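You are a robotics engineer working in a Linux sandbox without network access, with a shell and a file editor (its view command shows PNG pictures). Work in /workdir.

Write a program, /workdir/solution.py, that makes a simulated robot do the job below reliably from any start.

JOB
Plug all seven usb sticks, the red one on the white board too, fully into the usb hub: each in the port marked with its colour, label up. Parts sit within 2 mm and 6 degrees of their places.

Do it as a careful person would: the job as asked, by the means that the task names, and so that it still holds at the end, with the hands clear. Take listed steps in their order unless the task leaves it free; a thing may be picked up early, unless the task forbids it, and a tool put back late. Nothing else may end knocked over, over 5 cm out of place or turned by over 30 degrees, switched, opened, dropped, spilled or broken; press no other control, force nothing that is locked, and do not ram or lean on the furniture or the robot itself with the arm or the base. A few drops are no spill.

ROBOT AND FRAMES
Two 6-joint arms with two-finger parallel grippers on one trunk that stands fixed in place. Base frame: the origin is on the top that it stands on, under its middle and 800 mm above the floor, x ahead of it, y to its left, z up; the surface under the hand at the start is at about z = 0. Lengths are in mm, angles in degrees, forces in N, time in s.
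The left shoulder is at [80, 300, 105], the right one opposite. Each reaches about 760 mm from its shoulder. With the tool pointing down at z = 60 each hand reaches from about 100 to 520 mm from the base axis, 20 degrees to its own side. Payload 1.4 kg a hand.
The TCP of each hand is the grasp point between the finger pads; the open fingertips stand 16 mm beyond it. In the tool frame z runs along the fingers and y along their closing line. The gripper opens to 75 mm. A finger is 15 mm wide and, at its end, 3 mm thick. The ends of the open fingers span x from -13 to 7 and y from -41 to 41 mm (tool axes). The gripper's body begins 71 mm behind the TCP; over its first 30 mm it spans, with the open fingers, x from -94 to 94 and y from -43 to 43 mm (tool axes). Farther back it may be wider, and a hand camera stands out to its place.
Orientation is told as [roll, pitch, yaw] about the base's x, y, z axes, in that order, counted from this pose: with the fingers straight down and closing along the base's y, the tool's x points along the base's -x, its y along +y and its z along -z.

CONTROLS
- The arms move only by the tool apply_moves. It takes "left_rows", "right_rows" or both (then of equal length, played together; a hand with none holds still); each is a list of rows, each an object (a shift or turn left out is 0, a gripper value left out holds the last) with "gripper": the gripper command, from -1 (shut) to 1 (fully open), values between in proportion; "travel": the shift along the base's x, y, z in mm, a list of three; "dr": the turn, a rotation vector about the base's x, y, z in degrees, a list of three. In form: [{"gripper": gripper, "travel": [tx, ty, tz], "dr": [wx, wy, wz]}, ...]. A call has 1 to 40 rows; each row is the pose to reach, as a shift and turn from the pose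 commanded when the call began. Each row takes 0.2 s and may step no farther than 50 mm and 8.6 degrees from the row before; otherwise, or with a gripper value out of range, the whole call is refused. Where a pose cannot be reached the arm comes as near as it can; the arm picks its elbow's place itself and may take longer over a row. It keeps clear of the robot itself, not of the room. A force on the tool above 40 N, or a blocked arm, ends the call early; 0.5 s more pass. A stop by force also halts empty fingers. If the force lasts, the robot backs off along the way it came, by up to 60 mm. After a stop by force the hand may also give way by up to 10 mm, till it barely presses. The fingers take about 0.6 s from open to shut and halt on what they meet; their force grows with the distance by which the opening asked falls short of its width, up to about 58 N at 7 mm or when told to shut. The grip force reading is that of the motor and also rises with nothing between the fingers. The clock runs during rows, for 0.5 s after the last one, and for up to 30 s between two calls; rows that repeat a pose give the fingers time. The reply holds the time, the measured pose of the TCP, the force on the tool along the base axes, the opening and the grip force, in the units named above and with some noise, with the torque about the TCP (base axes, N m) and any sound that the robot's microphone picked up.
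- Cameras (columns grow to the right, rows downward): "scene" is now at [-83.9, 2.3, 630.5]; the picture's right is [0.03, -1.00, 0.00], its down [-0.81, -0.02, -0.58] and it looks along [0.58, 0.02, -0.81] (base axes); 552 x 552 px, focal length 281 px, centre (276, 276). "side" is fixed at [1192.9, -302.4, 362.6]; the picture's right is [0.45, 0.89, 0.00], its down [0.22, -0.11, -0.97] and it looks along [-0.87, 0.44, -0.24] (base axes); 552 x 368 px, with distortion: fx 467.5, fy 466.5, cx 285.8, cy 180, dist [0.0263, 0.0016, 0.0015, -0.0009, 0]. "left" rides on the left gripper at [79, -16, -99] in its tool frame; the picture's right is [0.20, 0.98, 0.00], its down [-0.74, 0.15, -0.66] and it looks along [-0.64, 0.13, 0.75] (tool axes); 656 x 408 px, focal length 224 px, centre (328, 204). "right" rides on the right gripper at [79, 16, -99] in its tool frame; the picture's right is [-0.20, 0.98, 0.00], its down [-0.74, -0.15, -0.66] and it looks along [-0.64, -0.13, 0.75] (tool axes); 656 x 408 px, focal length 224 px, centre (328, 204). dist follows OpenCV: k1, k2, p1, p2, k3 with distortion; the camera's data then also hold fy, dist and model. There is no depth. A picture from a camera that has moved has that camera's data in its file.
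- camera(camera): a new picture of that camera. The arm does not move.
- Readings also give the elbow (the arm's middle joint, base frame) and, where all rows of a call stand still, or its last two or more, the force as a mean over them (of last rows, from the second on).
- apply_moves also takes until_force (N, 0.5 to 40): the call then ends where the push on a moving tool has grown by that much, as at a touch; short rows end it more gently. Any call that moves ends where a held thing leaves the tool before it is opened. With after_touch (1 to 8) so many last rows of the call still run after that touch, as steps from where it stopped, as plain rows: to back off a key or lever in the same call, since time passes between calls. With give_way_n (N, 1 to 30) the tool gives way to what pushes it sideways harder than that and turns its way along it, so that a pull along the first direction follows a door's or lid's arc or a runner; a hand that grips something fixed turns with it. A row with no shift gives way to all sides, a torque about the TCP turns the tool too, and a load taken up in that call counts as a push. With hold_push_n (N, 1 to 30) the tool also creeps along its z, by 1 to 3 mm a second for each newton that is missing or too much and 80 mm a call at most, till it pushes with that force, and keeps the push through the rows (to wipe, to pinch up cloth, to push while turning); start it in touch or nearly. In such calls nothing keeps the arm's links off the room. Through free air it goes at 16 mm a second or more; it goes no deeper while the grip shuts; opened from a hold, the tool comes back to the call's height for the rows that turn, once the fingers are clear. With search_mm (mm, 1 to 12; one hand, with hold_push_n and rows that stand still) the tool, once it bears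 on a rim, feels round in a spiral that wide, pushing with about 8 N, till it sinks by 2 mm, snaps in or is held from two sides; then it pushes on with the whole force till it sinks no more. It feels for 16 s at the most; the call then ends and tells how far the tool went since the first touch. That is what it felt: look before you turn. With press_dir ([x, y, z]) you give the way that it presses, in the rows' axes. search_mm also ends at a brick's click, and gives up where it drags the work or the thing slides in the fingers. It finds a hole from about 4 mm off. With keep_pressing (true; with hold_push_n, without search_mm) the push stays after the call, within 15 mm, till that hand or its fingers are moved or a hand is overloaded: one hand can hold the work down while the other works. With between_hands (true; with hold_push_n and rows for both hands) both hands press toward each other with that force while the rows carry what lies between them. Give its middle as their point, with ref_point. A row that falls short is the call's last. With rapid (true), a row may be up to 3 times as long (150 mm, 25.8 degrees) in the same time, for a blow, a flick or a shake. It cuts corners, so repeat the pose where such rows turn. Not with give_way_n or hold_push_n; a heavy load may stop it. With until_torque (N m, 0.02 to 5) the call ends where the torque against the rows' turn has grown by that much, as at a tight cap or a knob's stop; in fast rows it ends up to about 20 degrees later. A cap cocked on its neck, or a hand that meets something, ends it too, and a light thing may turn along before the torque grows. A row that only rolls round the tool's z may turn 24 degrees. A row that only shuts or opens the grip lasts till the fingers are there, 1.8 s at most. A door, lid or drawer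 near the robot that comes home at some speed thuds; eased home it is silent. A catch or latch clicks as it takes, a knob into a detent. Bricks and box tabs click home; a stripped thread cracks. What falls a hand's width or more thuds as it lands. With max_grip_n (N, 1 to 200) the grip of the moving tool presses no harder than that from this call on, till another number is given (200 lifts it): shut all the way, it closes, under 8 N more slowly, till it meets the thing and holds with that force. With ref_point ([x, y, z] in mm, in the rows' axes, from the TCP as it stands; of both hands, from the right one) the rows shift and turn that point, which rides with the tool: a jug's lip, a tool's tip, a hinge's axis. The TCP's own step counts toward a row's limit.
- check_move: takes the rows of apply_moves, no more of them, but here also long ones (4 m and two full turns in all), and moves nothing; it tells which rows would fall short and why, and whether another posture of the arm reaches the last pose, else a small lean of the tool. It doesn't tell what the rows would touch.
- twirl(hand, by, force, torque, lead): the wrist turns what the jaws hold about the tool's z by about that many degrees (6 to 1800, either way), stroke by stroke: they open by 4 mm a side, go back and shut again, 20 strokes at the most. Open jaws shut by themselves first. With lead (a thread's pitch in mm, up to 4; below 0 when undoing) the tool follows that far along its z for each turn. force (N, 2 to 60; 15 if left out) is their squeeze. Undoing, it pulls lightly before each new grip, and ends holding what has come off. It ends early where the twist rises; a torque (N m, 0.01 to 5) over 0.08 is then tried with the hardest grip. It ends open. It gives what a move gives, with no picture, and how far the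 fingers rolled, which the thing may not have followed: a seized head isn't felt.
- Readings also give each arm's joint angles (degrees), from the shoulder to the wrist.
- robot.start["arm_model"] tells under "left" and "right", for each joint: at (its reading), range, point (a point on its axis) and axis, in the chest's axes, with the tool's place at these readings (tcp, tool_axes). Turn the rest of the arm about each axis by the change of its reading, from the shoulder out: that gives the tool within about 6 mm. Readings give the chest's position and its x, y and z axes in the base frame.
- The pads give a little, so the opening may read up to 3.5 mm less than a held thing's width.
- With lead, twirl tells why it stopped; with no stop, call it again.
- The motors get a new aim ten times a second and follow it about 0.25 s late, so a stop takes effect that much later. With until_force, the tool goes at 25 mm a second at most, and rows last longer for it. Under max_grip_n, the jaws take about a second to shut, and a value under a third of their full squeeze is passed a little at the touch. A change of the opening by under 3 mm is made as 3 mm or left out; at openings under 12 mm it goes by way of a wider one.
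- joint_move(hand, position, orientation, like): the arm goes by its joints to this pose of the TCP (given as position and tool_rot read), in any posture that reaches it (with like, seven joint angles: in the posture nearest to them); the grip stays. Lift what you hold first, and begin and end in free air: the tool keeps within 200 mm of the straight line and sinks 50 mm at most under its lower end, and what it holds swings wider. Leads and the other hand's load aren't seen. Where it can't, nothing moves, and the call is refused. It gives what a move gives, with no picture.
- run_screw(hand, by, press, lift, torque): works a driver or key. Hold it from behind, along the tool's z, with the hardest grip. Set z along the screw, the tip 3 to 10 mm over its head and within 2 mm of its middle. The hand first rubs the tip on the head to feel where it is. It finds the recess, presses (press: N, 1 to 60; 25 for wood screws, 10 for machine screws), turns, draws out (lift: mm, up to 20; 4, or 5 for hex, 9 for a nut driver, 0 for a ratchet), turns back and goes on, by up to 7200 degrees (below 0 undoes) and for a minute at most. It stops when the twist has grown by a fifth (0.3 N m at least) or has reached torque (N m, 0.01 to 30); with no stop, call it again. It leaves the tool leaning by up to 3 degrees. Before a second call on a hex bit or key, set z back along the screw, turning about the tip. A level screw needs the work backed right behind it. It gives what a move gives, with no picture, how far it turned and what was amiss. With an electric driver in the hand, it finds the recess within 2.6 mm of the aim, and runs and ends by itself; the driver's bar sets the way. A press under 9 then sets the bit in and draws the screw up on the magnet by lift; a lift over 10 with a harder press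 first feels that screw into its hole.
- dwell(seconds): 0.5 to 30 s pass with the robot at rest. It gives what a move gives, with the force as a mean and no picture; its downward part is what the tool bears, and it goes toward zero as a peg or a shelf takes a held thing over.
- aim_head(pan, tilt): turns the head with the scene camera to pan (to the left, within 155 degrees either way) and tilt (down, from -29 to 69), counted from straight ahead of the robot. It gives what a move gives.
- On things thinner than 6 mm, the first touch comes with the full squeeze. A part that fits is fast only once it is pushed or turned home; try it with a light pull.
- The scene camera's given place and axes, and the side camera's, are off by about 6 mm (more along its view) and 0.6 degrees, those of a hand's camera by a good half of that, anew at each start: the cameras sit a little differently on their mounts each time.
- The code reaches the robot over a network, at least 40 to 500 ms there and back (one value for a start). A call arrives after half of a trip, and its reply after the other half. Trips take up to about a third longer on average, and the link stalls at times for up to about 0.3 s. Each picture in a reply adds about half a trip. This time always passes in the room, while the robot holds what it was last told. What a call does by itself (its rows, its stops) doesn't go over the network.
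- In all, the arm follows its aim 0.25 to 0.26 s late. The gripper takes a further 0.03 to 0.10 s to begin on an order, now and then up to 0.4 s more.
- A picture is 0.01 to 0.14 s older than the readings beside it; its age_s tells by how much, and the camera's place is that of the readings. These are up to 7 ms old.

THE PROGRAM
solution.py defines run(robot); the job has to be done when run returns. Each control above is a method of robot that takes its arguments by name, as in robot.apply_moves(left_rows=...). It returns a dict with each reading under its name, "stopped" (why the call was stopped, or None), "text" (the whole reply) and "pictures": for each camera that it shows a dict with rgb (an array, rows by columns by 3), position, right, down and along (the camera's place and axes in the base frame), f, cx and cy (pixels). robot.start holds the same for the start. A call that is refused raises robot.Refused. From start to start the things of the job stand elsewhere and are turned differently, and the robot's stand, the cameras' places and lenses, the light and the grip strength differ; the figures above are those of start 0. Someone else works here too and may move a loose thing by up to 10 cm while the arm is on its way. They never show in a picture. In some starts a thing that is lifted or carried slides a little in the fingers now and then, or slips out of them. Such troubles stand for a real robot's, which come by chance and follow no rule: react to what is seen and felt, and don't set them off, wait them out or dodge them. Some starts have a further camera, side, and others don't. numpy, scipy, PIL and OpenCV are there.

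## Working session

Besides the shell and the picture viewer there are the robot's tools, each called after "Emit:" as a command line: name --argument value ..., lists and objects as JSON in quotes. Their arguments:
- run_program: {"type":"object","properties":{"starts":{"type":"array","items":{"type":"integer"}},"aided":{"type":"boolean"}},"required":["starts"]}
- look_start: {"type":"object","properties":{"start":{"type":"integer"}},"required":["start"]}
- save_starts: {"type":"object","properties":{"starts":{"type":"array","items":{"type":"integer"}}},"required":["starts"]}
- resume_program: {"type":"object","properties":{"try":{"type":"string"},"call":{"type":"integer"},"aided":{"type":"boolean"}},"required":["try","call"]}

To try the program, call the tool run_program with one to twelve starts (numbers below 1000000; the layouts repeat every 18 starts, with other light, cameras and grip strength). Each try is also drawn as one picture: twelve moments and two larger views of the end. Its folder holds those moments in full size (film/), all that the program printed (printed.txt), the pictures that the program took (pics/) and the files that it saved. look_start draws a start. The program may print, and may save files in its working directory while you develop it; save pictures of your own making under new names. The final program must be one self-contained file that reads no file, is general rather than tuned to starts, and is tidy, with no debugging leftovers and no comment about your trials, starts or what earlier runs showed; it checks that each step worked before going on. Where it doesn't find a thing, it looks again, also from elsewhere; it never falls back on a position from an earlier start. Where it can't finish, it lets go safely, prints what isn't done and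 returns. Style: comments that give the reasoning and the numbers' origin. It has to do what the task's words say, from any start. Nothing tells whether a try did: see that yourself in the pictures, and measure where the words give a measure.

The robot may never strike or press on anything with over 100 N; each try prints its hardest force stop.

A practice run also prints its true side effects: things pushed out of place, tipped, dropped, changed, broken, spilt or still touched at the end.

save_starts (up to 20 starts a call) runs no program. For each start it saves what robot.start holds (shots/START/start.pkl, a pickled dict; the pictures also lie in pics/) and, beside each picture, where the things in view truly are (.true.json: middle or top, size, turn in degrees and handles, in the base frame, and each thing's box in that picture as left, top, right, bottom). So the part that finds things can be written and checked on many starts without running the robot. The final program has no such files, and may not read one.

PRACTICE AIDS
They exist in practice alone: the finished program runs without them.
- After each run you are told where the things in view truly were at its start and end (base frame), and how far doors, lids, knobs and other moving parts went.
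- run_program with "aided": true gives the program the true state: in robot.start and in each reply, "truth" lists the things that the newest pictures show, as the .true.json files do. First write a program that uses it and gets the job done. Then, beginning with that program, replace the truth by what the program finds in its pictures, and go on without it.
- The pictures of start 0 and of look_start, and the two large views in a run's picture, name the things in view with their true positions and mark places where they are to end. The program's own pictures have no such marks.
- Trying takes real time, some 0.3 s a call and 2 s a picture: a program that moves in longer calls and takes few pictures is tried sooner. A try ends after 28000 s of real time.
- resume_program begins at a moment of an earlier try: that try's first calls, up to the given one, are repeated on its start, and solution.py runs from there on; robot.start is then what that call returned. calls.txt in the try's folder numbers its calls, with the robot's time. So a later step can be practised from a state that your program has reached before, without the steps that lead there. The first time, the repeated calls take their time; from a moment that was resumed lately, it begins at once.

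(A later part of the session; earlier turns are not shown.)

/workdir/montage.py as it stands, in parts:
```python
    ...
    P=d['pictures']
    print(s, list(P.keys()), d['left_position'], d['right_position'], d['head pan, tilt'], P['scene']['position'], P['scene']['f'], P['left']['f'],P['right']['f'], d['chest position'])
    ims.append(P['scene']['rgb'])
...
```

```bash
cd /workdir; python3 - <<'E'
import json,glob,pickle,cv2,numpy as np
from PIL import Image
tiles=[]
for s in range(18):
    d=pickle.load(open(f'shots/{s}/start.pkl','rb'))
    T=json.load(open(f'shots/{s}/pics/000_left.true.json'))['things']
    for t in T:
        if t['name']=='usb stick' and t['centre'][2]>10 and 'box' in t:
            b=t['box'];cx=(b[0]+b[2])//2;cy=(b[1]+b[3])//2
            im=d['pictures']['left']['rgb'][cy-20:cy+20,cx-35:cx+35]
            tiles.append(cv2.resize(im,None,fx=4,fy=4,interpolation=cv2.INTER_CUBIC))
while len(tiles)%5: tiles.append(tiles[0]*0)
M=np.vstack([np.hstack(tiles[i:i+5]) for i in range(0,len(tiles),5)])
d=pickle.load(open(f'shots/8/start.pkl','rb'))
h=cv2.resize(d['pictures']['scene']['rgb'][270:350,130:330],(1400,560),interpolation=cv2.INTER_CUBIC)
Image.fromarray(np.vstack([M,h])).save('/tmp/a.png')
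print([t for t in json.load(open('shots/4/pics/000_scene.true.json'))['things'] if 'board' in t['name']])
for f in glob.glob('shots/*/pics/*.true.json'):
    for t in json.load(open(f))['things']:
        if t['name'] in('white plastic board','stick copier'): print(f,t)
E
```

```text
[{'name': 'white plastic board', 'centre': [622.0, 314.0, 6.0], 'size': [328.0, 331.0, 13.0], 'yaw': -86.0, 'tilt': 0, 'foot_top_z': [0.0, 13.0], 'box': [144, 212, 233, 273]}]
shots/8/pics/000_side.true.json {'name': 'stick copier', 'centre': [580.0, -430.0, 23.0], 'size': [180.0, 124.0, 46.0], 'yaw': -90.0, 'tilt': 0, 'foot_top_z': [0.0, 46.0], 'box': [-3, 268, 9, 304]}
shots/8/pics/000_scene.true.json {'name': 'stick copier', 'centre': [580.0, -430.0, 23.0], 'size': [180.0, 124.0, 46.0], 'yaw': -90.0, 'tilt': 0, 'foot_top_z': [0.0, 46.0], 'box': [381, 193, 451, 231]}
shots/8/pics/000_right.true.json {'name': 'stick copier', 'centre': [580.0, -430.0, 23.0], 'size': [180.0, 124.0, 46.0], 'yaw': -90.0, 'tilt': 0, 'foot_top_z': [0.0, 46.0], 'box': [179, 215, 327, 291]}
shots/8/pics/000_left.true.json {'name': 'stick copier', 'centre': [580.0, -430.0, 23.0], 'size': [180.0, 124.0, 46.0], 'yaw': -90.0, 'tilt': 0, 'foot_top_z': [0.0, 46.0]}
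shots/17/pics/000_side.true.json {'name': 'white plastic board', 'centre': [627.0, 375.0, 6.0], 'size': [328.0, 331.0, 13.0], 'yaw': -94.0, 'tilt': 0, 'foot_top_z': [0.0, 13.0], 'box': [242, 245, 483, 373]}
shots/17/pics/000_scene.true.json {'name': 'white plastic board', 'centre': [627.0, 375.0, 6.0], 'size': [328.0, 331.0, 13.0], 'yaw': -94.0, 'tilt': 0, 'foot_top_z': [0.0, 13.0], 'box': [80, 182, 189, 256]}
shots/17/pics/000_right.true.json {'name': 'white plastic board', 'centre': [627.0, 375.0, 6.0], 'size': [328.0, 331.0, 13.0], 'yaw': -94.0, 'tilt': 0, 'foot_top_z': [0.0, 13.0], 'box': [623, 240, 656, 272]}
shots/17/pics/000_left.true.json {'name': 'white plastic board', 'centre': [627.0, 375.0, 6.0], 'size': [328.0, 331.0, 13.0], 'yaw': -94.0, 'tilt': 0, 'foot_top_z': [0.0, 13.0], 'box': [235, 149, 504, 319]}
shots/9/pics/000_side.true.json {'name': 'white plastic board', 'centre': [666.0, 318.0, 6.0], 'size': [328.0, 331.0, 13.0], 'yaw': -93.0, 'tilt': 0, 'foot_top_z': [0.0, 13.0], 'box': [373, 244, 574, 375]}
shots/9/pics/000_scene.true.json {'name': 'white plastic board', 'centre': [666.0, 318.0, 6.0], 'size': [328.0, 331.0, 13.0], 'yaw': -93.0, 'tilt': 0, 'foot_top_z': [0.0, 13.0], 'box': [163, 232, 254, 284]}
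shots/9/pics/000_right.true.json {'name': 'white plastic board', 'centre': [666.0, 318.0, 6.0], 'size': [328.0, 331.0, 13.0], 'yaw': -93.0, 'tilt': 0, 'foot_top_z': [0.0, 13.0], 'box': [602, 226, 656, 283]}
shots/9/pics/000_left.true.json {'name': 'white plastic board', 'centre': [666.0, 318.0, 6.0], 'size': [328.0, 331.0, 13.0], 'yaw': -93.0, 'tilt': 0, 'foot_top_z': [0.0, 13.0], 'box': [196, 179, 453, 327]}
shots/11/pics/000_side.true.json {'name': 'white plastic board', 'centre': [553.0, 358.0, 6.0], 'size': [328.0, 331.0, 13.0], 'yaw': -82.0, 'tilt': 0, 'foot_top_z': [0.0, 13.0], 'box': [364, 248, 574, 375]}
shots/11/pics/000_side.true.json {'name': 'stick copier', 'centre': [530.0, -480.0, 23.0], 'size': [180.0, 124.0, 46.0], 'yaw': -90.0, 'tilt': 0, 'foot_top_z': [0.0, 46.0], 'box': [-3, 296, 2, 326]}
shots/11/pics/000_scene.true.json {'name': 'white plastic board', 'centre': [553.0, 358.0, 6.0], 'size': [328.0, 331.0, 13.0], 'yaw': -82.0, 'tilt': 0, 'foot_top_z': [0.0, 13.0], 'box': [84, 138, 204, 237]}
shots/11/pics/000_scene.true.json {'name': 'stick copier', 'centre': [530.0, -480.0, 23.0], 'size': [180.0, 124.0, 46.0], 'yaw': -90.0, 'tilt': 0, 'foot_top_z': [0.0, 46.0], 'box': [389, 149, 441, 192]}
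shots/11/pics/000_right.true.json {'name': 'white plastic board', 'centre': [553.0, 358.0, 6.0], 'size': [328.0, 331.0, 13.0], 'yaw': -82.0, 'tilt': 0, 'foot_top_z': [0.0, 13.0]}
shots/11/pics/000_right.true.json {'name': 'stick copier', 'centre': [530.0, -480.0, 23.0], 'size': [180.0, 124.0, 46.0], 'yaw': -90.0, 'tilt': 0, 'foot_top_z': [0.0, 46.0], 'box': [118, 197, 292, 291]}
shots/11/pics/000_left.true.json {'name': 'white plastic board', 'centre': [553.0, 358.0, 6.0], 'size': [328.0, 331.0, 13.0], 'yaw': -82.0, 'tilt': 0, 'foot_top_z': [0.0, 13.0], 'box': [193, 105, 548, 302]}
shots/11/pics/000_left.true.json {'name': 'stick copier', 'centre': [530.0, -480.0, 23.0], 'size': [180.0, 124.0, 46.0], 'yaw': -90.0, 'tilt': 0, 'foot_top_z': [0.0, 46.0]}
shots/13/pics/000_side.true.json {'name': 'white plastic board', 'centre': [539.0, 429.0, 6.0], 'size': [328.0, 331.0, 13.0], 'yaw': -87.0, 'tilt': 0, 'foot_top_z': [0.0, 13.0], 'box': [378, 241, 572, 373]}
shots/13/pics/000_side.true.json {'name': 'stick copier', 'centre': [530.0, -480.0, 23.0], 'size': [180.0, 124.0, 46.0], 'yaw': -90.0, 'tilt': 0, 'foot_top_z': [0.0, 46.0]}
shots/13/pics/000_scene.true.json {'name': 'white plastic board', 'centre': [539.0, 429.0, 6.0], 'size': [328.0, 331.0, 13.0], 'yaw': -87.0, 'tilt': 0, 'foot_top_z': [0.0, 13.0], 'box': [131, 174, 212, 241]}
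shots/13/pics/000_scene.true.json {'name': 'stick copier', 'centre': [530.0, -480.0, 23.0], 'size': [180.0, 124.0, 46.0], 'yaw': -90.0, 'tilt': 0, 'foot_top_z': [0.0, 46.0], 'box': [372, 188, 410, 220]}
shots/13/pics/000_right.true.json {'name': 'white plastic board', 'centre': [539.0, 429.0, 6.0], 'size': [328.0, 331.0, 13.0], 'yaw': -87.0, 'tilt': 0, 'foot_top_z': [0.0, 13.0]}
shots/13/pics/000_right.true.json {'name': 'stick copier', 'centre': [530.0, -480.0, 23.0], 'size': [180.0, 124.0, 46.0], 'yaw': -90.0, 'tilt': 0, 'foot_top_z': [0.0, 46.0], 'box': [108, 206, 290, 305]}
shots/13/pics/000_left.true.json {'name': 'white plastic board', 'centre': [539.0, 429.0, 6.0], 'size': [328.0, 331.0, 13.0], 'yaw': -87.0, 'tilt': 0, 'foot_top_z': [0.0, 13.0], 'box': [279, 101, 616, 298]}
shots/13/pics/000_left.true.json {'name': 'stick copier', 'centre': [530.0, -480.0, 23.0], 'size': [180.0, 124.0, 46.0], 'yaw': -90.0, 'tilt': 0, 'foot_top_z': [0.0, 46.0]}
shots/6/pics/000_side.true.json {'name': 'stick copier', 'centre': [580.0, -430.0, 23.0], 'size': [180.0, 124.0, 46.0], 'yaw': -90.0, 'tilt': 0, 'foot_top_z': [0.0, 46.0]}
shots/6/pics/000_scene.true.json {'name': 'stick copier', 'centre': [580.0, -430.0, 23.0], 'size': [180.0, 124.0, 46.0], 'yaw': -90.0, 'tilt': 0, 'foot_top_z': [0.0, 46.0], 'box': [398, 202, 464, 241]}
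shots/6/pics/000_right.true.json {'name': 'stick copier', 'centre': [580.0, -430.0, 23.0], 'size': [180.0, 124.0, 46.0], 'yaw': -90.0, 'tilt': 0, 'foot_top_z': [0.0, 46.0], 'box': [171, 231, 327, 310]}
shots/6/pics/000_left.true.json {'name': 'stick copier', 'centre': [580.0, -430.0, 23.0], 'size': [180.0, 124.0, 46.0], 'yaw': -90.0, 'tilt': 0, 'foot_top_z': [0.0, 46.0]}
shots/12/pics/000_side.true.json {'name': 'white plastic board', 'centre': [589.0, 422.0, 6.0], 'size': [328.0, 331.0, 13.0], 'yaw': -93.0, 'tilt': 0, 'foot_top_z': [0.0, 13.0], 'box': [356, 201, 528, 252]}
shots/12/pics/000_scene.true.json {'name': 'white plastic board', 'centre': [589.0, 422.0, 6.0], 'size': [328.0, 331.0, 13.0], 'yaw': -93.0, 'tilt': 0, 'foot_top_z': [0.0, 13.0], 'box': [100, 165, 202, 243]}
shots/12/pics/000_right.true.json {'name': 'white plastic board', 'centre': [589.0, 422.0, 6.0], 'size': [328.0, 331.0, 13.0], 'yaw': -93.0, 'tilt': 0, 'foot_top_z': [0.0, 13.0]}
shots/12/pics/000_left.true.json {'name': 'white plastic board', 'centre': [589.0, 422.0, 6.0], 'size': [328.0, 331.0, 13.0], 'yaw': -93.0, 'tilt': 0, 'foot_top_z': [0.0, 13.0], 'box': [257, 131, 551, 310]}
shots/16/pics/000_side.true.json {'name': 'white plastic board', 'centre': [606.0, 355.0, 6.0], 'size': [328.0, 331.0, 13.0], 'yaw': -81.0, 'tilt': 0, 'foot_top_z': [0.0, 13.0], 'box': [369, 218, 574, 347]}
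shots/16/pics/000_side.true.json {'name': 'stick copier', 'centre': [580.0, -480.0, 23.0], 'size': [180.0, 124.0, 46.0], 'yaw': -90.0, 'tilt': 0, 'foot_top_z': [0.0, 46.0], 'box': [-4, 337, 37, 375]}
shots/16/pics/000_scene.true.json {'name': 'white plastic board', 'centre': [606.0, 355.0, 6.0], 'size': [328.0, 331.0, 13.0], 'yaw': -81.0, 'tilt': 0, 'foot_top_z': [0.0, 13.0], 'box': [115, 215, 218, 290]}
shots/16/pics/000_scene.true.json {'name': 'stick copier', 'centre': [580.0, -480.0, 23.0], 'size': [180.0, 124.0, 46.0], 'yaw': -90.0, 'tilt': 0, 'foot_top_z': [0.0, 46.0], 'box': [369, 228, 418, 260]}
shots/16/pics/000_right.true.json {'name': 'white plastic board', 'centre': [606.0, 355.0, 6.0], 'size': [328.0, 331.0, 13.0], 'yaw': -81.0, 'tilt': 0, 'foot_top_z': [0.0, 13.0], 'box': [631, 253, 656, 290]}
shots/16/pics/000_right.true.json {'name': 'stick copier', 'centre': [580.0, -480.0, 23.0], 'size': [180.0, 124.0, 46.0], 'yaw': -90.0, 'tilt': 0, 'foot_top_z': [0.0, 46.0], 'box': [122, 230, 289, 305]}
shots/16/pics/000_left.true.json {'name': 'white plastic board', 'centre': [606.0, 355.0, 6.0], 'size': [328.0, 331.0, 13.0], 'yaw': -81.0, 'tilt': 0, 'foot_top_z': [0.0, 13.0], 'box': [200, 165, 512, 323]}
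shots/16/pics/000_left.true.json {'name': 'stick copier', 'centre': [580.0, -480.0, 23.0], 'size': [180.0, 124.0, 46.0], 'yaw': -90.0, 'tilt': 0, 'foot_top_z': [0.0, 46.0]}
shots/4/pics/000_side.true.json {'name': 'white plastic board', 'centre': [622.0, 314.0, 6.0], 'size': [328.0, 331.0, 13.0], 'yaw': -86.0, 'tilt': 0, 'foot_top_z': [0.0, 13.0], 'box': [361, 241, 574, 375]}
shots/4/pics/000_scene.true.json {'name': 'white plastic board', 'centre': [622.0, 314.0, 6.0], 'size': [328.0, 331.0, 13.0], 'yaw': -86.0, 'tilt': 0, 'foot_top_z': [0.0, 13.0], 'box': [144, 212, 233, 273]}
shots/4/pics/000_right.true.json {'name': 'white plastic board', 'centre': [622.0, 314.0, 6.0], 'size': [328.0, 331.0, 13.0], 'yaw': -86.0, 'tilt': 0, 'foot_top_z': [0.0, 13.0], 'box': [615, 239, 656, 291]}
shots/4/pics/000_left.true.json {'name': 'white plastic board', 'centre': [622.0, 314.0, 6.0], 'size': [328.0, 331.0, 13.0], 'yaw': -86.0, 'tilt': 0, 'foot_top_z': [0.0, 13.0], 'box': [166, 154, 467, 318]}
```

View /tmp/a.png

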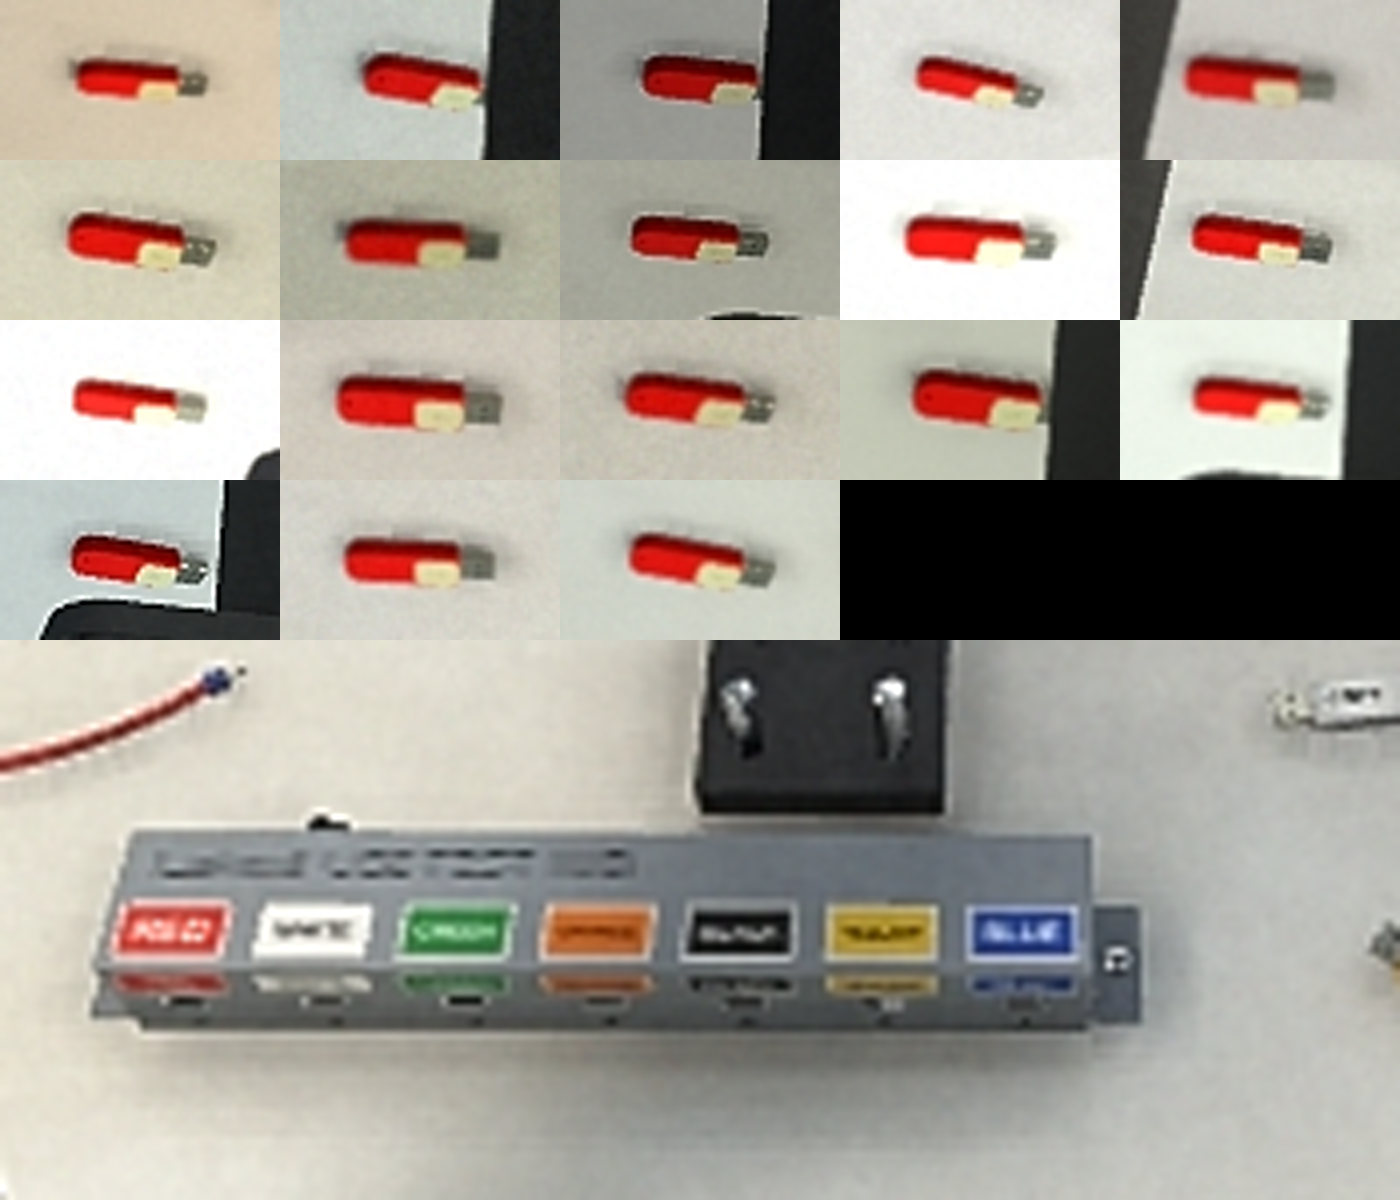

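```bash
cd /workdir; mkdir -p dev; python3 - <<'E'
import pickle,cv2,numpy as np
from PIL import Image
d=pickle.load(open('shots/0/start.pkl','rb'))
def ortho(p,z,x0,x1,y0,y1,s):
    X,Y=np.meshgrid(np.arange(x1,x0,-s),np.arange(y1,y0,-s),indexing='ij')
    P=np.stack([X,Y,X*0+z],-1)-p['position']
    w=P@p['along']
    u=p['cx']+p['f']*(P@p['right'])/w-0.5; v=p['cy']+p['f']*(P@p['down'])/w-0.5
    return cv2.remap(p['rgb'],u.astype('f4'),v.astype('f4'),cv2.INTER_CUBIC)
im=ortho(d['pictures']['scene'],35,0,550,-400,400,0.7).copy()
for x in range(0,551,50):
    r=int((550-x)/0.7); cv2.line(im,(0,r),(im.shape[1],r),(0,255,255),1); cv2.putText(im,str(x),(2,r-2),0,0.4,(255,0,0))
for y in range(-400,401,50):
    c=int((400-y)/0.7); cv2.line(im,(c,0),(c,im.shape[0]),(0,255,255),1); cv2.putText(im,str(y),(c+2,12),0,0.4,(255,0,0))
Image.fromarray(im).save('/tmp/a.png')
E
```

```text
(no output)
```

View /tmp/a.png

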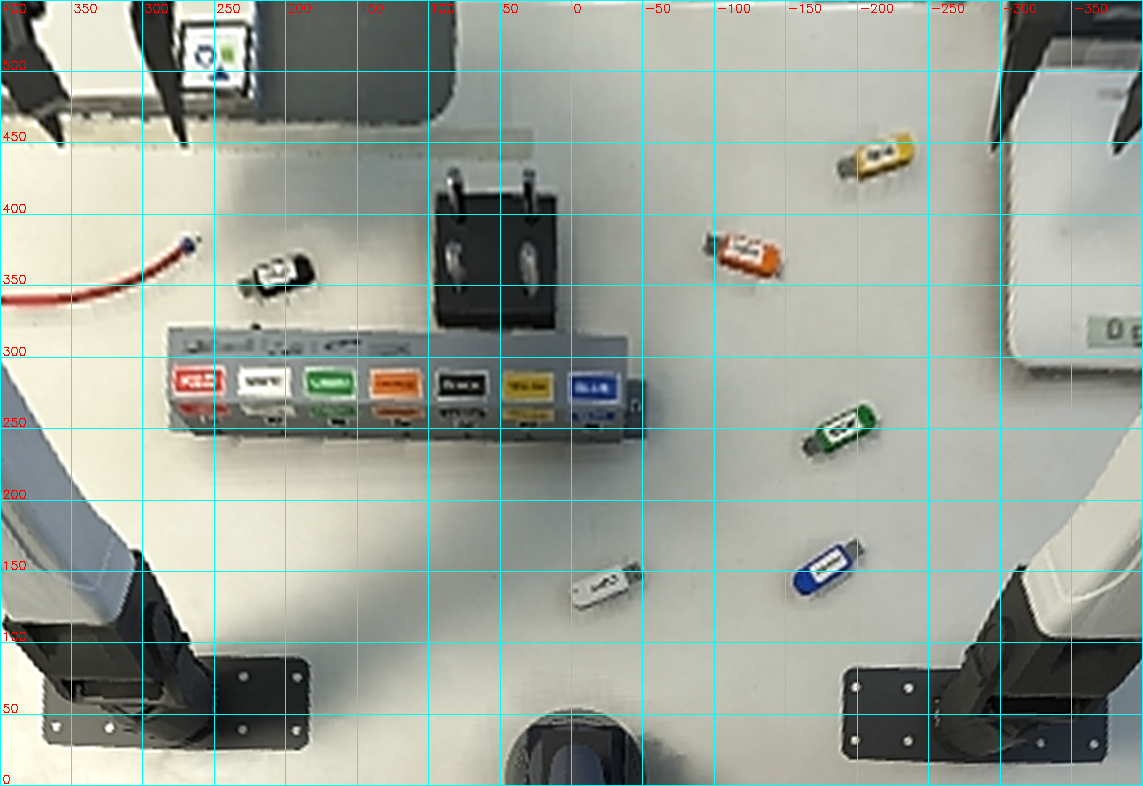

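```bash
cd /workdir; cat > dev/h.py <<'E'
import numpy as np, pickle
from scipy.spatial.transform import Rotation as Rot
R0=np.diag([-1.,1.,-1.])
def rpy2R(r): return Rot.from_euler('xyz',r,degrees=True).as_matrix()@R0
def R2rpy(R): return Rot.from_matrix(R@R0.T).as_euler('xyz',degrees=True)
class H:
    def __init__(s,robot):
        s.r=robot; s.last=robot.start; s.log=[('start',{},robot.start)]
    def call(s,name,tag='',**k):
        o=getattr(s.r,name)(**k)
        s.log.append((name+':'+tag,k,o))
        if 'left_position' in o: s.last=o
        return o
    def pose(s,h): return np.array(s.last[h+'_position']),rpy2R(s.last[h+'_tool_rot'])
    def rows(s,d,w,g=None,step=30,astep=7,hold=0):
        d=np.array(d,float);w=np.array(w,float)
        n=int(max(1,np.ceil(np.linalg.norm(d)/step),np.ceil(np.linalg.norm(w)/astep)))
        R=[dict(travel=list(map(float,d*(i+1)/n)),dr=list(map(float,w*(i+1)/n))) for i in range(n)]
        R+= [dict(R[-1]) for _ in range(hold)]
        if g is not None:
            for r in R: r['gripper']=g
        return R
    def rel(s,h,d=(0,0,0),w=(0,0,0),g=None,step=30,hold=0,tag='',**k):
        o=s.call('apply_moves',tag,**{h+'_rows':s.rows(d,w,g,step,hold=hold)},**k)
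        s.show(h,o,tag); return o
    def show(s,h,o,tag=''):
        print(tag,h,'t',o['t'],o[h+'_position'],o[h+'_tool_rot'],'F',o[h+'_force'],'w',o[h+'_grip_width'],o[h+'_grasp_force'],'q',o[h+'_joint angles'],o['stopped'],list(o.get('pictures',{})))
    def go(s,h,p,rpy,g=None,n=1,tag='',**k):
        for i in range(n):
            P,R=s.pose(h)
            w=Rot.from_matrix(rpy2R(rpy)@R.T).as_rotvec(degrees=True)
            o=s.rel(h,np.array(p)-P,w,g,tag=tag,**k)
        return o
    def cam(s,c,tag=''): return s.call('camera',tag,camera=c)
    def save(s): pickle.dump(s.log,open('log.pkl','wb'))
E
cat dev/h.py > solution.py; cat >> solution.py <<'E'
def run(robot):
    import os; print(os.getcwd(), os.path.exists('/workdir/dev/h.py'))
    h=H(robot)
    try:
        o=h.go('left',[330,200,130],[0,0,0]); print(o['text']); print(o.keys())
        o=h.go('left',[220,123,110],[0,0,0],n=2); o=h.cam('left','a'); print(o['text']); print(o.keys())
        h.cam('scene'); h.cam('side')
        h.go('left',[235,123,60],[0,0,0],n=2); h.cam('left','b')
        h.go('left',[235,123,30],[0,0,0],g=-0.45,n=2); h.cam('left','c')
        h.go('left',[235,169,30],[0,0,0],n=2); h.cam('left','d')
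        h.go('left',[235,261,30],[0,0,0],n=2); h.cam('left','e')
        h.go('left',[235,30,30],[0,0,0],n=2); h.cam('left','f')
        h.go('left',[235,30,30],[0,-25,0],n=2); h.cam('left','g')
        h.go('left',[235,30,70],[0,0,0],g=1,n=2); h.cam('left','h')
        for k in range(6): h.rel('left',[0,0.5,0],tag='y.5')
        for k in range(6): h.rel('left',[0,-0.5,0],tag='y-.5')
        for k in range(6): h.rel('left',[0,0,1],tag='z1')
        for k in range(6): h.rel('left',[0,0,-1],tag='z-1')
        P,R=h.pose('left')
        for tgt,rpy in (([170,311,30],[0,0,0]),([130,211,30],[0,0,0]),([150,311,30],[0,0,0]),([150,311,30],[0,20,0]),([684,312,20],[0,-30,0]),([684,312,20],[0,-40,0]),([684,312,20],[0,-50,0])):
            w=Rot.from_matrix(rpy2R(rpy)@R.T).as_rotvec(degrees=True)
            o=robot.check_move(left_rows=[dict(travel=list(map(float,np.array(tgt)-P)),dr=list(map(float,w)))])
            print(tgt,rpy,o['text'],list(o.keys()))
    finally:
        h.save()
E
```

```text
(no output)
```

Emit:
run_program --starts '[0]'

```text
start 0: the program ran to its end; ended at 45 s after 58 calls; force stops 1, the hardest at 41 N; side effects: none; picture: runs/002_start0/film.png
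truly, at the start (base frame, mm): usb stick middle [679.0, 355.0, 17.0], turned -89.0 degrees; usb stick middle [152.0, -21.0, 4.0], turned 114.0 degrees; usb stick middle [270.0, -193.0, 4.0], turned -62.0 degrees; usb stick middle [402.0, -118.0, 4.0], turned -106.0 degrees; usb stick middle [378.0, 230.0, 4.0], turned -72.0 degrees; usb stick middle [476.0, -218.0, 4.0], turned -71.0 degrees; usb stick middle [169.0, -187.0, 4.0], turned 125.0 degrees; crimp pin middle [404.0, 294.0, 3.0], turned -59.0 degrees; bench scale middle [425.0, -400.0, 9.0], turned -90.0 degrees; camera target plate middle [533.0, 275.0, 14.0], turned -91.0 degrees; bench scale tare button middle [339.0, -455.0, 19.0], slid to -0.0 (shut 0.0, open 2.0); copier power key middle [590.0, -366.0, 46.0], slid to -0.0 (shut 0.0, open 2.0); dowel pin middle [416.0, 91.0, 29.0], turned -90.0 degrees; dowel pin middle [364.0, 91.0, 29.0], turned -90.0 degrees; red test lead middle [395.0, 494.0, 3.0]; pin stand middle [390.0, 65.0, 9.0], turned -90.0 degrees
truly, at the end (base frame, mm): usb stick middle [679.0, 355.0, 17.0], turned -89.0 degrees; usb stick middle [152.0, -21.0, 4.0], turned 114.0 degrees; usb stick middle [270.0, -193.0, 4.0], turned -62.0 degrees; usb stick middle [402.0, -118.0, 4.0], turned -106.0 degrees; usb stick middle [378.0, 230.0, 4.0], turned -72.0 degrees; usb stick middle [476.0, -218.0, 4.0], turned -71.0 degrees; usb stick middle [169.0, -187.0, 4.0], turned 125.0 degrees; dowel pin middle [364.0, 39.0, 29.0], turned -90.0 degrees; dowel pin middle [364.0, 91.0, 29.0], turned -90.0 degrees; bench scale middle [425.0, -400.0, 9.0], turned -90.0 degrees; pin stand middle [390.0, 65.0, 9.0], turned -90.0 degrees; dowel pin middle [416.0, 39.0, 29.0], turned -90.0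 degrees; dowel pin middle [416.0, 91.0, 29.0], turned -90.0 degrees; bench scale tare button middle [339.0, -455.0, 19.0], slid to -0.0 (shut 0.0, open 2.0); copier power key middle [590.0, -366.0, 46.0], slid to -0.0 (shut 0.0, open 2.0); copier copy key middle [590.0, -410.0, 46.0], slid to -0.0 (shut 0.0, open 2.0)
truly, parts that move: bench scale tare button slides from 0 (shut) to 2 (open) mm: -0 at the start, -0 to -0 on the way, -0 at the end; copier power key slides from 0 (shut) to 2 (open) mm: -0 at the start, -0 to -0 on the way, -0 at the end; copier erase key slides from 0 (shut) to 2 (open) mm: -0 at the start, -0 to -0 on the way, -0 at the end; copier copy key slides from 0 (shut) to 2 (open) mm: -0 at the start, -0 to -0 on the way, -0 at the end
3, 33.4, 72.9] [0.9, -1.3, -0.2] F [-0.9, 2.7, -1.8] w 74.9 0.1 q [50.7, 17.5, 0.0, 96.0, 66.3, 91.6, 50.5] None []
z-1 left t 40.1 [241.2, 32.8, 73.7] [0.7, -1.4, -0.1] F [0.5, -1.5, 0.5] w 74.9 0.1 q [50.6, 17.5, 0.0, 95.8, 66.3, 91.6, 50.5] None []
z-1 left t 40.9 [240.7, 32.0, 73.7] [0.7, -1.5, -0.3] F [0.3, 0.4, 0.1] w 74.9 0.0 q [50.8, 17.5, 0.0, 95.8, 66.3, 91.6, 50.5] None []
z-1 left t 41.8 [240.8, 31.8, 73.3] [0.7, -1.5, -0.2] F [0.5, -0.2, 0.0] w 74.9 0.0 q [50.8, 17.5, 0.0, 95.9, 66.2, 91.6, 50.5] None []
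z-1 left t 42.6 [240.8, 32.0, 72.4] [0.6, -1.5, -0.2] F [-0.4, 0.0, 1.4] w 74.9 0.0 q [50.8, 17.5, 0.0, 96.1, 66.0, 91.6, 50.5] None []
z-1 left t 43.5 [240.7, 32.0, 72.5] [0.6, -1.5, -0.2] F [-0.7, -0.5, 1.0] w 74.9 0.0 q [50.8, 17.5, 0.0, 96.1, 66.0, 91.6, 50.5] None []
z-1 left t 44.3 [240.9, 31.7, 71.9] [0.5, -1.6, -0.2] F [-0.6, -0.9, 0.0] w 74.9 0.0 q [50.8, 17.5, 0.0, 96.2, 65.8, 91.6, 50.6] None []
[170, 311, 30] [0, 0, 0] left hand would fall short: row 1 (row 1: the arm would meet the robot's body; short by 50.0 mm and 0.0 degrees; no clear posture reaches the last pose from here; it does with the tool turned by [0.0, 30.0, 0.0] degrees about the base axes) ['stopped', 'text', 'left hand would fall short', 'pictures']
[130, 211, 30] [0, 0, 0] every row is in reach ['stopped', 'text', 'every row is in reach', 'pictures']
[150, 311, 30] [0, 0, 0] left hand would fall short: row 1 (row 1: the arm would meet the robot's body; short by 56.0 mm and 0.0 degrees; no clear posture reaches the last pose from here) ['stopped', 'text', 'left hand would fall short', 'pictures']
[150, 311, 30] [0, 20, 0] left hand would fall short: row 1 (row 1: the arm would meet the robot's body; short by 42.0 mm and 3.0 degrees; no clear posture reaches the last pose from here; it does with the tool turned by [-20.0, 21.0, 7.0] degrees about the base axes) ['stopped', 'text', 'left hand would fall short', 'pictures']
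[684, 312, 20] [0, -30, 0] left hand would fall short: row 1 (row 1: the arm can't take that pose from this posture; short by 43.0 mm and 2.0 degrees; no clear posture reaches the last pose from here; it does with the tool turned by [0.0, -15.0, 0.0] degrees about the base axes) ['stopped', 'text', 'left hand would fall short', 'pictures']
[684, 312, 20] [0, -40, 0] every row is in reach ['stopped', 'text', 'every row is in reach', 'pictures']
[684, 312, 20] [0, -50, 0] every row is in reach ['stopped', 'text', 'every row is in reach', 'pictures']
```

```bash
cd /workdir; ls runs/002_start0 runs/002_start0/pics | head -60; head -c 9000 runs/002_start0/printed.txt
```

```text
runs/002_start0:
calls.txt
film
film.png
log.pkl
pics
printed.txt
solution.py

runs/002_start0/pics:
000_left.json
000_left.png
000_right.json
000_right.png
000_scene.json
000_scene.png
000_side.json
000_side.png
004_left.json
004_left.png
005_scene.json
005_scene.png
006_side.json
006_side.png
009_left.json
009_left.png
012_left.json
012_left.png
016_left.json
016_left.png
019_left.json
019_left.png
023_left.json
023_left.png
026_left.json
026_left.png
030_left.json
030_left.png
/workdir/runs/002_start0 True
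 left t 1.4 [331.3, 199.3, 128.5] [-0.3, 0.4, -0.2] F [-2.6, 1.1, -2.3] w 74.9 0.0 q [17.6, 13.2, 0.0, 89.1, 78.0, 89.7, 17.3] None []
t: 1.4
left_position: [331.3, 199.3, 128.5]
left_tool_rot: [-0.3, 0.4, -0.2]
left_force: [-2.6, 1.1, -2.3]
left_moment: [-0.03, -0.06, -0.02]
left_grip_width: 74.9
left_grasp_force: 0.0
left_joint angles: [17.6, 13.2, 0.0, 89.1, 78.0, 89.7, 17.3]
left_elbow: [136.0, 276.0, 361.8]
right_position: [398.5, -296.3, 119.2]
right_tool_rot: [0.3, 1.6, 0.0]
right_force: [-0.8, -0.1, -0.3]
right_moment: [-0.03, 0.0, -0.01]
right_grip_width: 74.9
right_grasp_force: 0.0
right_joint angles: [0.4, 26.5, 0.0, 73.4, 81.7, 89.7, 0.4]
right_elbow: [197.9, -299.0, 341.0]
left joints allow a turn about the tool's z of: [140.0, -100.0]
chest position: [-0.1, -0.0, 104.9]
chest axes: [[1.0, 0.0, 0.0], [0.0, 1.0, 0.0], [0.0, 0.0, 1.0]]
head pan, tilt: [1.7, 54.4]
dict_keys(['stopped', 'text', 't', 'left_position', 'left_tool_rot', 'left_force', 'left_moment', 'left_grip_width', 'left_grasp_force', 'left_joint angles', 'left_elbow', 'right_position', 'right_tool_rot', 'right_force', 'right_moment', 'right_grip_width', 'right_grasp_force', 'right_joint angles', 'right_elbow', "left joints allow a turn about the tool's z of", 'chest position', 'chest axes', 'head pan, tilt', 'pictures'])
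 left t 3.0 [217.9, 123.1, 112.3] [0.2, 0.1, 0.1] F [2.8, -2.4, 1.1] w 74.9 0.0 q [41.2, -0.5, 0.0, 108.0, 72.8, 90.0, 41.3] None []
 left t 3.9 [219.3, 122.9, 110.8] [-0.1, 0.0, 0.2] F [2.0, -0.6, -0.8] w 74.9 0.1 q [41.0, -0.5, 0.0, 108.3, 72.1, 89.9, 41.2] None []
taken
dict_keys(['stopped', 'text', 'taken', 'pictures'])
 left t 5.6 [236.4, 120.9, 61.5] [-0.2, -0.3, 0.2] F [2.0, -1.0, 2.2] w 74.9 0.0 q [39.1, 4.1, 0.0, 114.9, 60.6, 90.0, 39.3] None []
 left t 6.5 [234.1, 124.0, 57.9] [0.1, 0.1, -0.2] F [-0.6, 0.1, -0.2] w 74.9 0.0 q [39.0, 4.1, 0.0, 115.8, 60.3, 90.0, 38.8] None []
 left t 8.0 [235.6, 119.6, 39.8] [-1.1, -0.5, -0.5] F [-0.2, 0.4, 7.7] w 21.1 0.1 q [39.1, 5.1, 0.0, 119.0, 54.8, 89.4, 38.6] None []
 left t 8.9 [235.7, 119.7, 39.4] [-1.2, -0.6, -0.3] F [0.4, -1.4, 13.2] w 21.1 0.0 q [39.1, 5.0, 0.0, 119.2, 54.5, 89.5, 38.8] None []
 left t 10.1 [236.5, 125.4, 41.2] [-10.8, 0.6, -0.1] F [-5.4, -12.2, 16.8] w 19.9 0.1 q [32.9, 0.5, 0.0, 124.4, 49.6, 80.7, 33.2] None []
 left t 11.2 [234.2, 132.2, 36.4] [-9.5, 0.7, 0.0] F [-10.3, -17.9, 27.2] w 19.1 0.0 q [32.5, 0.4, 0.0, 125.6, 49.5, 81.6, 32.9] None []
 left t 12.4 [230.4, 124.1, 44.3] [-15.3, 1.9, 0.5] F [-0.7, 1.0, 1.3] w 21.1 0.0 q [31.0, -1.5, 0.0, 126.7, 48.3, 76.0, 32.5] stopped in row 2 (left hand): the force on the tool passed its limit at 41 N (the readings are from after the stop); the commanded pose is now the measured one []
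 left t 14.0 [232.6, 228.9, 37.3] [-8.1, 0.3, -1.3] F [-5.3, -11.4, 12.8] w 16.8 0.0 q [12.5, -7.3, 0.0, 132.2, 53.8, 82.0, 11.4] None []
 left t 16.3 [216.8, 108.0, 32.8] [19.8, 4.1, -0.6] F [-7.2, 8.2, 6.7] w 17.6 0.2 q [49.6, 21.1, 0.0, 104.7, 71.8, 99.8, 49.9] None []
 left t 17.6 [215.8, 49.3, 25.4] [3.9, 4.6, 1.4] F [-8.5, 7.4, 15.9] w 17.2 0.1 q [50.7, 19.8, 0.0, 105.5, 60.6, 88.7, 51.9] None []
 left t 19.4 [218.5, 29.8, 16.5] [-0.2, -20.6, -8.6] F [-14.1, 11.5, 22.6] w 18.3 2.4 q [62.1, 8.1, 0.0, 120.7, 38.5, 106.4, 51.7] None []
 left t 20.7 [243.6, 13.7, 17.4] [-1.3, -29.2, 0.2] F [-17.0, 9.7, 9.0] w 18.3 2.0 q [63.5, 10.7, 0.0, 118.6, 35.5, 115.3, 59.9] None []
 left t 22.6 [282.7, -7.1, 82.6] [-7.0, -8.9, 8.9] F [-1.4, 0.5, -0.6] w 74.9 0.1 q [50.2, 19.0, 0.0, 91.4, 58.9, 94.0, 58.2] None []
 left t 23.8 [243.2, 32.5, 68.8] [0.6, -1.5, 0.1] F [-0.6, 0.1, -1.1] w 74.9 0.0 q [50.4, 17.9, 0.0, 96.4, 65.2, 91.5, 50.5] None []
y.5 left t 24.9 [242.6, 31.6, 69.0] [0.6, -1.6, 0.0] F [0.5, -0.3, 0.3] w 74.9 0.1 q [50.6, 17.8, 0.0, 96.5, 65.1, 91.6, 50.5] None []
y.5 left t 25.7 [242.2, 32.3, 68.6] [0.6, -1.6, 0.0] F [1.3, 0.3, -0.5] w 74.9 0.1 q [50.6, 17.8, 0.0, 96.6, 65.1, 91.6, 50.5] None []
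y.5 left t 26.6 [242.6, 33.7, 68.1] [0.7, -1.5, 0.1] F [-0.3, 1.0, -1.1] w 74.9 0.0 q [50.4, 17.6, 0.0, 96.9, 65.1, 91.6, 50.5] None []
y.5 left t 27.4 [241.7, 33.2, 68.3] [0.7, -1.5, 0.0] F [1.3, -0.4, -0.3] w 74.9 0.2 q [50.5, 17.6, 0.0, 96.9, 65.1, 91.6, 50.5] None []
y.5 left t 28.2 [241.7, 33.2, 68.3] [0.7, -1.5, 0.0] F [0.8, -0.4, 0.2] w 74.9 0.1 q [50.5, 17.6, 0.0, 96.9, 65.1, 91.6, 50.5] None []
y.5 left t 29.1 [241.7, 33.6, 69.0] [0.6, -1.5, 0.0] F [1.8, -0.9, -0.6] w 74.9 0.1 q [50.5, 17.5, 0.0, 96.9, 65.1, 91.6, 50.5] None []
y-.5 left t 29.9 [241.5, 33.4, 68.9] [0.6, -1.5, 0.0] F [0.5, -0.5, -0.3] w 74.9 0.0 q [50.5, 17.5, 0.0, 96.9, 65.1, 91.6, 50.5] None []
y-.5 left t 30.8 [241.5, 33.5, 68.9] [0.6, -1.5, 0.0] F [0.0, -0.2, 0.5] w 74.9 0.1 q [50.5, 17.5, 0.0, 96.9, 65.1, 91.6, 50.5] None []
y-.5 left t 31.6 [241.2, 33.2, 68.9] [0.6, -1.5, -0.1] F [0.6, 0.4, 0.3] w 74.9 0.1 q [50.6, 17.5, 0.0, 96.9, 65.1, 91.6, 50.5] None []
y-.5 left t 32.5 [241.2, 33.2, 68.9] [0.6, -1.5, -0.1] F [0.1, 0.7, 0.0] w 74.9 0.0 q [50.6, 17.5, 0.0, 96.9, 65.1, 91.6, 50.5] None []
y-.5 left t 33.3 [241.2, 33.2, 68.9] [0.6, -1.5, -0.1] F [0.3, 0.3, -0.4] w 74.9 0.0 q [50.6, 17.5, 0.0, 96.9, 65.1, 91.6, 50.5] None []
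y-.5 left t 34.2 [241.0, 32.9, 69.0] [0.6, -1.5, -0.1] F [-1.0, 0.9, 0.2] w 74.9 0.0 q [50.7, 17.5, 0.0, 96.9, 65.1, 91.6, 50.5] None []
z1 left t 35.0 [241.1, 33.0, 70.5] [0.7, -1.5, -0.1] F [0.1, 1.6, -1.3] w 74.9 0.0 q [50.7, 17.5, 0.0, 96.5, 65.6, 91.6, 50.5] None []
z1 left t 35.9 [241.4, 32.9, 70.3] [0.6, -1.5, -0.1] F [-1.0, 1.3, -0.4] w 74.9 0.0 q [50.6, 17.5, 0.0, 96.6, 65.5, 91.6, 50.5] None []
z1 left t 36.7 [241.2, 32.6, 71.7] [0.6, -1.5, -0.2] F [-0.2, 0.6, -0.9] w 74.9 0.0 q [50.7, 17.5, 0.0, 96.3, 65.7, 91.6, 50.5] None []
z1 left t 37.5 [240.9, 33.1, 71.8] [0.7, -1.4, -0.1] F [-0.8, 0.9, -0.2] w 74.9 0.1 q [50.6, 17.5, 0.0, 96.2, 65.9, 91.6, 50.5] None []
z1 left t 38.4 [241.0, 32.5, 72.6] [0.7, -1.5, -0.2] F [0.2, -0.3, 0.7] w 74.9 0.0 q [50.7, 17.5, 0.0, 96.1, 66.1, 91.6, 50.5] None []
z1 left t 39.2 [240.3, 33.4, 72.9] [0.9, -1.3, -0.2] F [-0.9, 2.7, -1.8] w 74.9 0.1 q [50.7, 17.5, 0.0, 96.0, 66.3, 91.6, 50.5] None []
z-1 left t 40.1 [241.2, 32.8, 73.7] [0.7, -1.4, -0.1] F [0.5, -1.5, 0.5] w 74.9 0.1 q [50.6, 17.5, 0.0, 95.8, 66.3, 91.6, 50.5] None []
z-1 left t 40.9 [240.7, 32.0, 73.7] [0.7, -1.5, -0.3] F [0.3, 0.4, 0.1] w 74.9 0.0 q [50.8, 17.5, 0.0, 95.8, 66.3, 91.6, 50.5] None []
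z-1 left t 41.8 [240.8, 31.8, 73.3] [0.7, -1.5, -0.2] F [0.5, -0.2, 0.0] w 74.9 0.0 q [50.8, 17.5, 0.0, 95.9, 66.2, 91.6, 50.5] None []
z-1 left t 42.6 [240.8, 32.0, 72.4] [0.6, -1.5, -0.2] F [-0.4, 0.0, 1.4] w 74.9 0.0 q [50.8, 17.5, 0.0, 96.1, 66.0, 91.6, 50.5] None []
z-1 left t 43.5 [240.7, 32.0, 72.5] [0.6, -1.5, -0.2] F [-0.7, -0.5, 1.0] w 74.9 0.0 q [50.8, 17.5, 0.0, 96.1, 66.0, 91.6, 50.5] None []
z-1 left t 44.3 [240.9, 31.7, 71.9] [0.5, -1.6, -0.2] F [-0.6, -0.9, 0.0] w 74.9 0.0 q [50.8, 17.5, 0.0, 96.2, 65.8, 91.6, 50.6] None []
[170, 311, 30] [0, 0, 0] left hand would fall short: row 1 (row 1: the arm would meet the robot's body; short by 50.0 mm and 0.0 degrees; no clear posture reaches the last pose from here; it does with the tool turned by [0.0, 30.0, 0.0] degrees about the base axes) ['stopped', 'text', 'left hand would fall short', 'pictures']
[130, 211, 30] [0, 0, 0] every row is in reach ['stopped', 'text', 'every row is in reach', 'pictures']
[150, 311, 30] [0, 0, 0] left hand would fall short: row 1 (row 1: the arm would meet the robot's body; short by 56.0 mm and 0.0 degrees; no clear posture reaches the last pose from here) ['stopped', 'text', 'left hand would fall short', 'pictures']
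[150, 311, 30] [0, 20, 0] left hand would fall short: row 1 (row 1: the arm would meet the robot's body; short by 42.0 mm and 3.0 degrees; no clear posture reaches the last pose from here; it does with the tool turned by [-20.0, 21.0, 7.0] degrees about the base axes) ['stopped', 'text', 'left hand would fall short', 'pictures']
[684, 312, 20] [0, -30, 0] left hand would fall short: row 1 (row 1: the arm can't take that pose from this posture; short by 43.0 mm and 2.0 degrees; no clear posture reaches the last pose from here; it does with the tool turned by [0.0, -15.0, 0.0] degrees about the base axes) ['stopped', 'text', 'left hand would fall short', 'pictures']
[684, 312, 20] [0, -40, 0] every row is in reach ['stopped', 'text', 'every row is in reach', 'pictures']
[684, 312, 20] [0, -50, 0] every row is in reach ['stopped', 'text', 'every row is in reach', 'pictures']
```

```bash
cd /workdir; cat > dev/mont.py <<'E'
import sys,cv2,numpy as np
# usage: mont.py out cols scale files...
out,cols,sc=sys.argv[1],int(sys.argv[2]),float(sys.argv[3])
ims=[]
for f in sys.argv[4:]:
    i=cv2.imread(f); i=cv2.resize(i,None,fx=sc,fy=sc,interpolation=cv2.INTER_CUBIC if sc>1 else cv2.INTER_AREA)
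    cv2.putText(i,f.split('/')[-1][:-4],(3,14),0,0.5,(0,255,255),1); ims.append(i)
H=max(i.shape[0] for i in ims);W=max(i.shape[1] for i in ims)
ims=[np.pad(i,((0,H-i.shape[0]),(0,W-i.shape[1]),(0,0))) for i in ims]
while len(ims)%cols: ims.append(ims[0]*0)
cv2.imwrite(out,np.vstack([np.hstack(ims[i:i+cols]) for i in range(0,len(ims),cols)]))
E
cd runs/002_start0/pics; python3 ../../../dev/mont.py /tmp/a.png 3 1 004_left.png 009_left.png 012_left.png 023_left.png 026_left.png 030_left.png 005_scene.png 006_side.png
```

```text
(no output)
```

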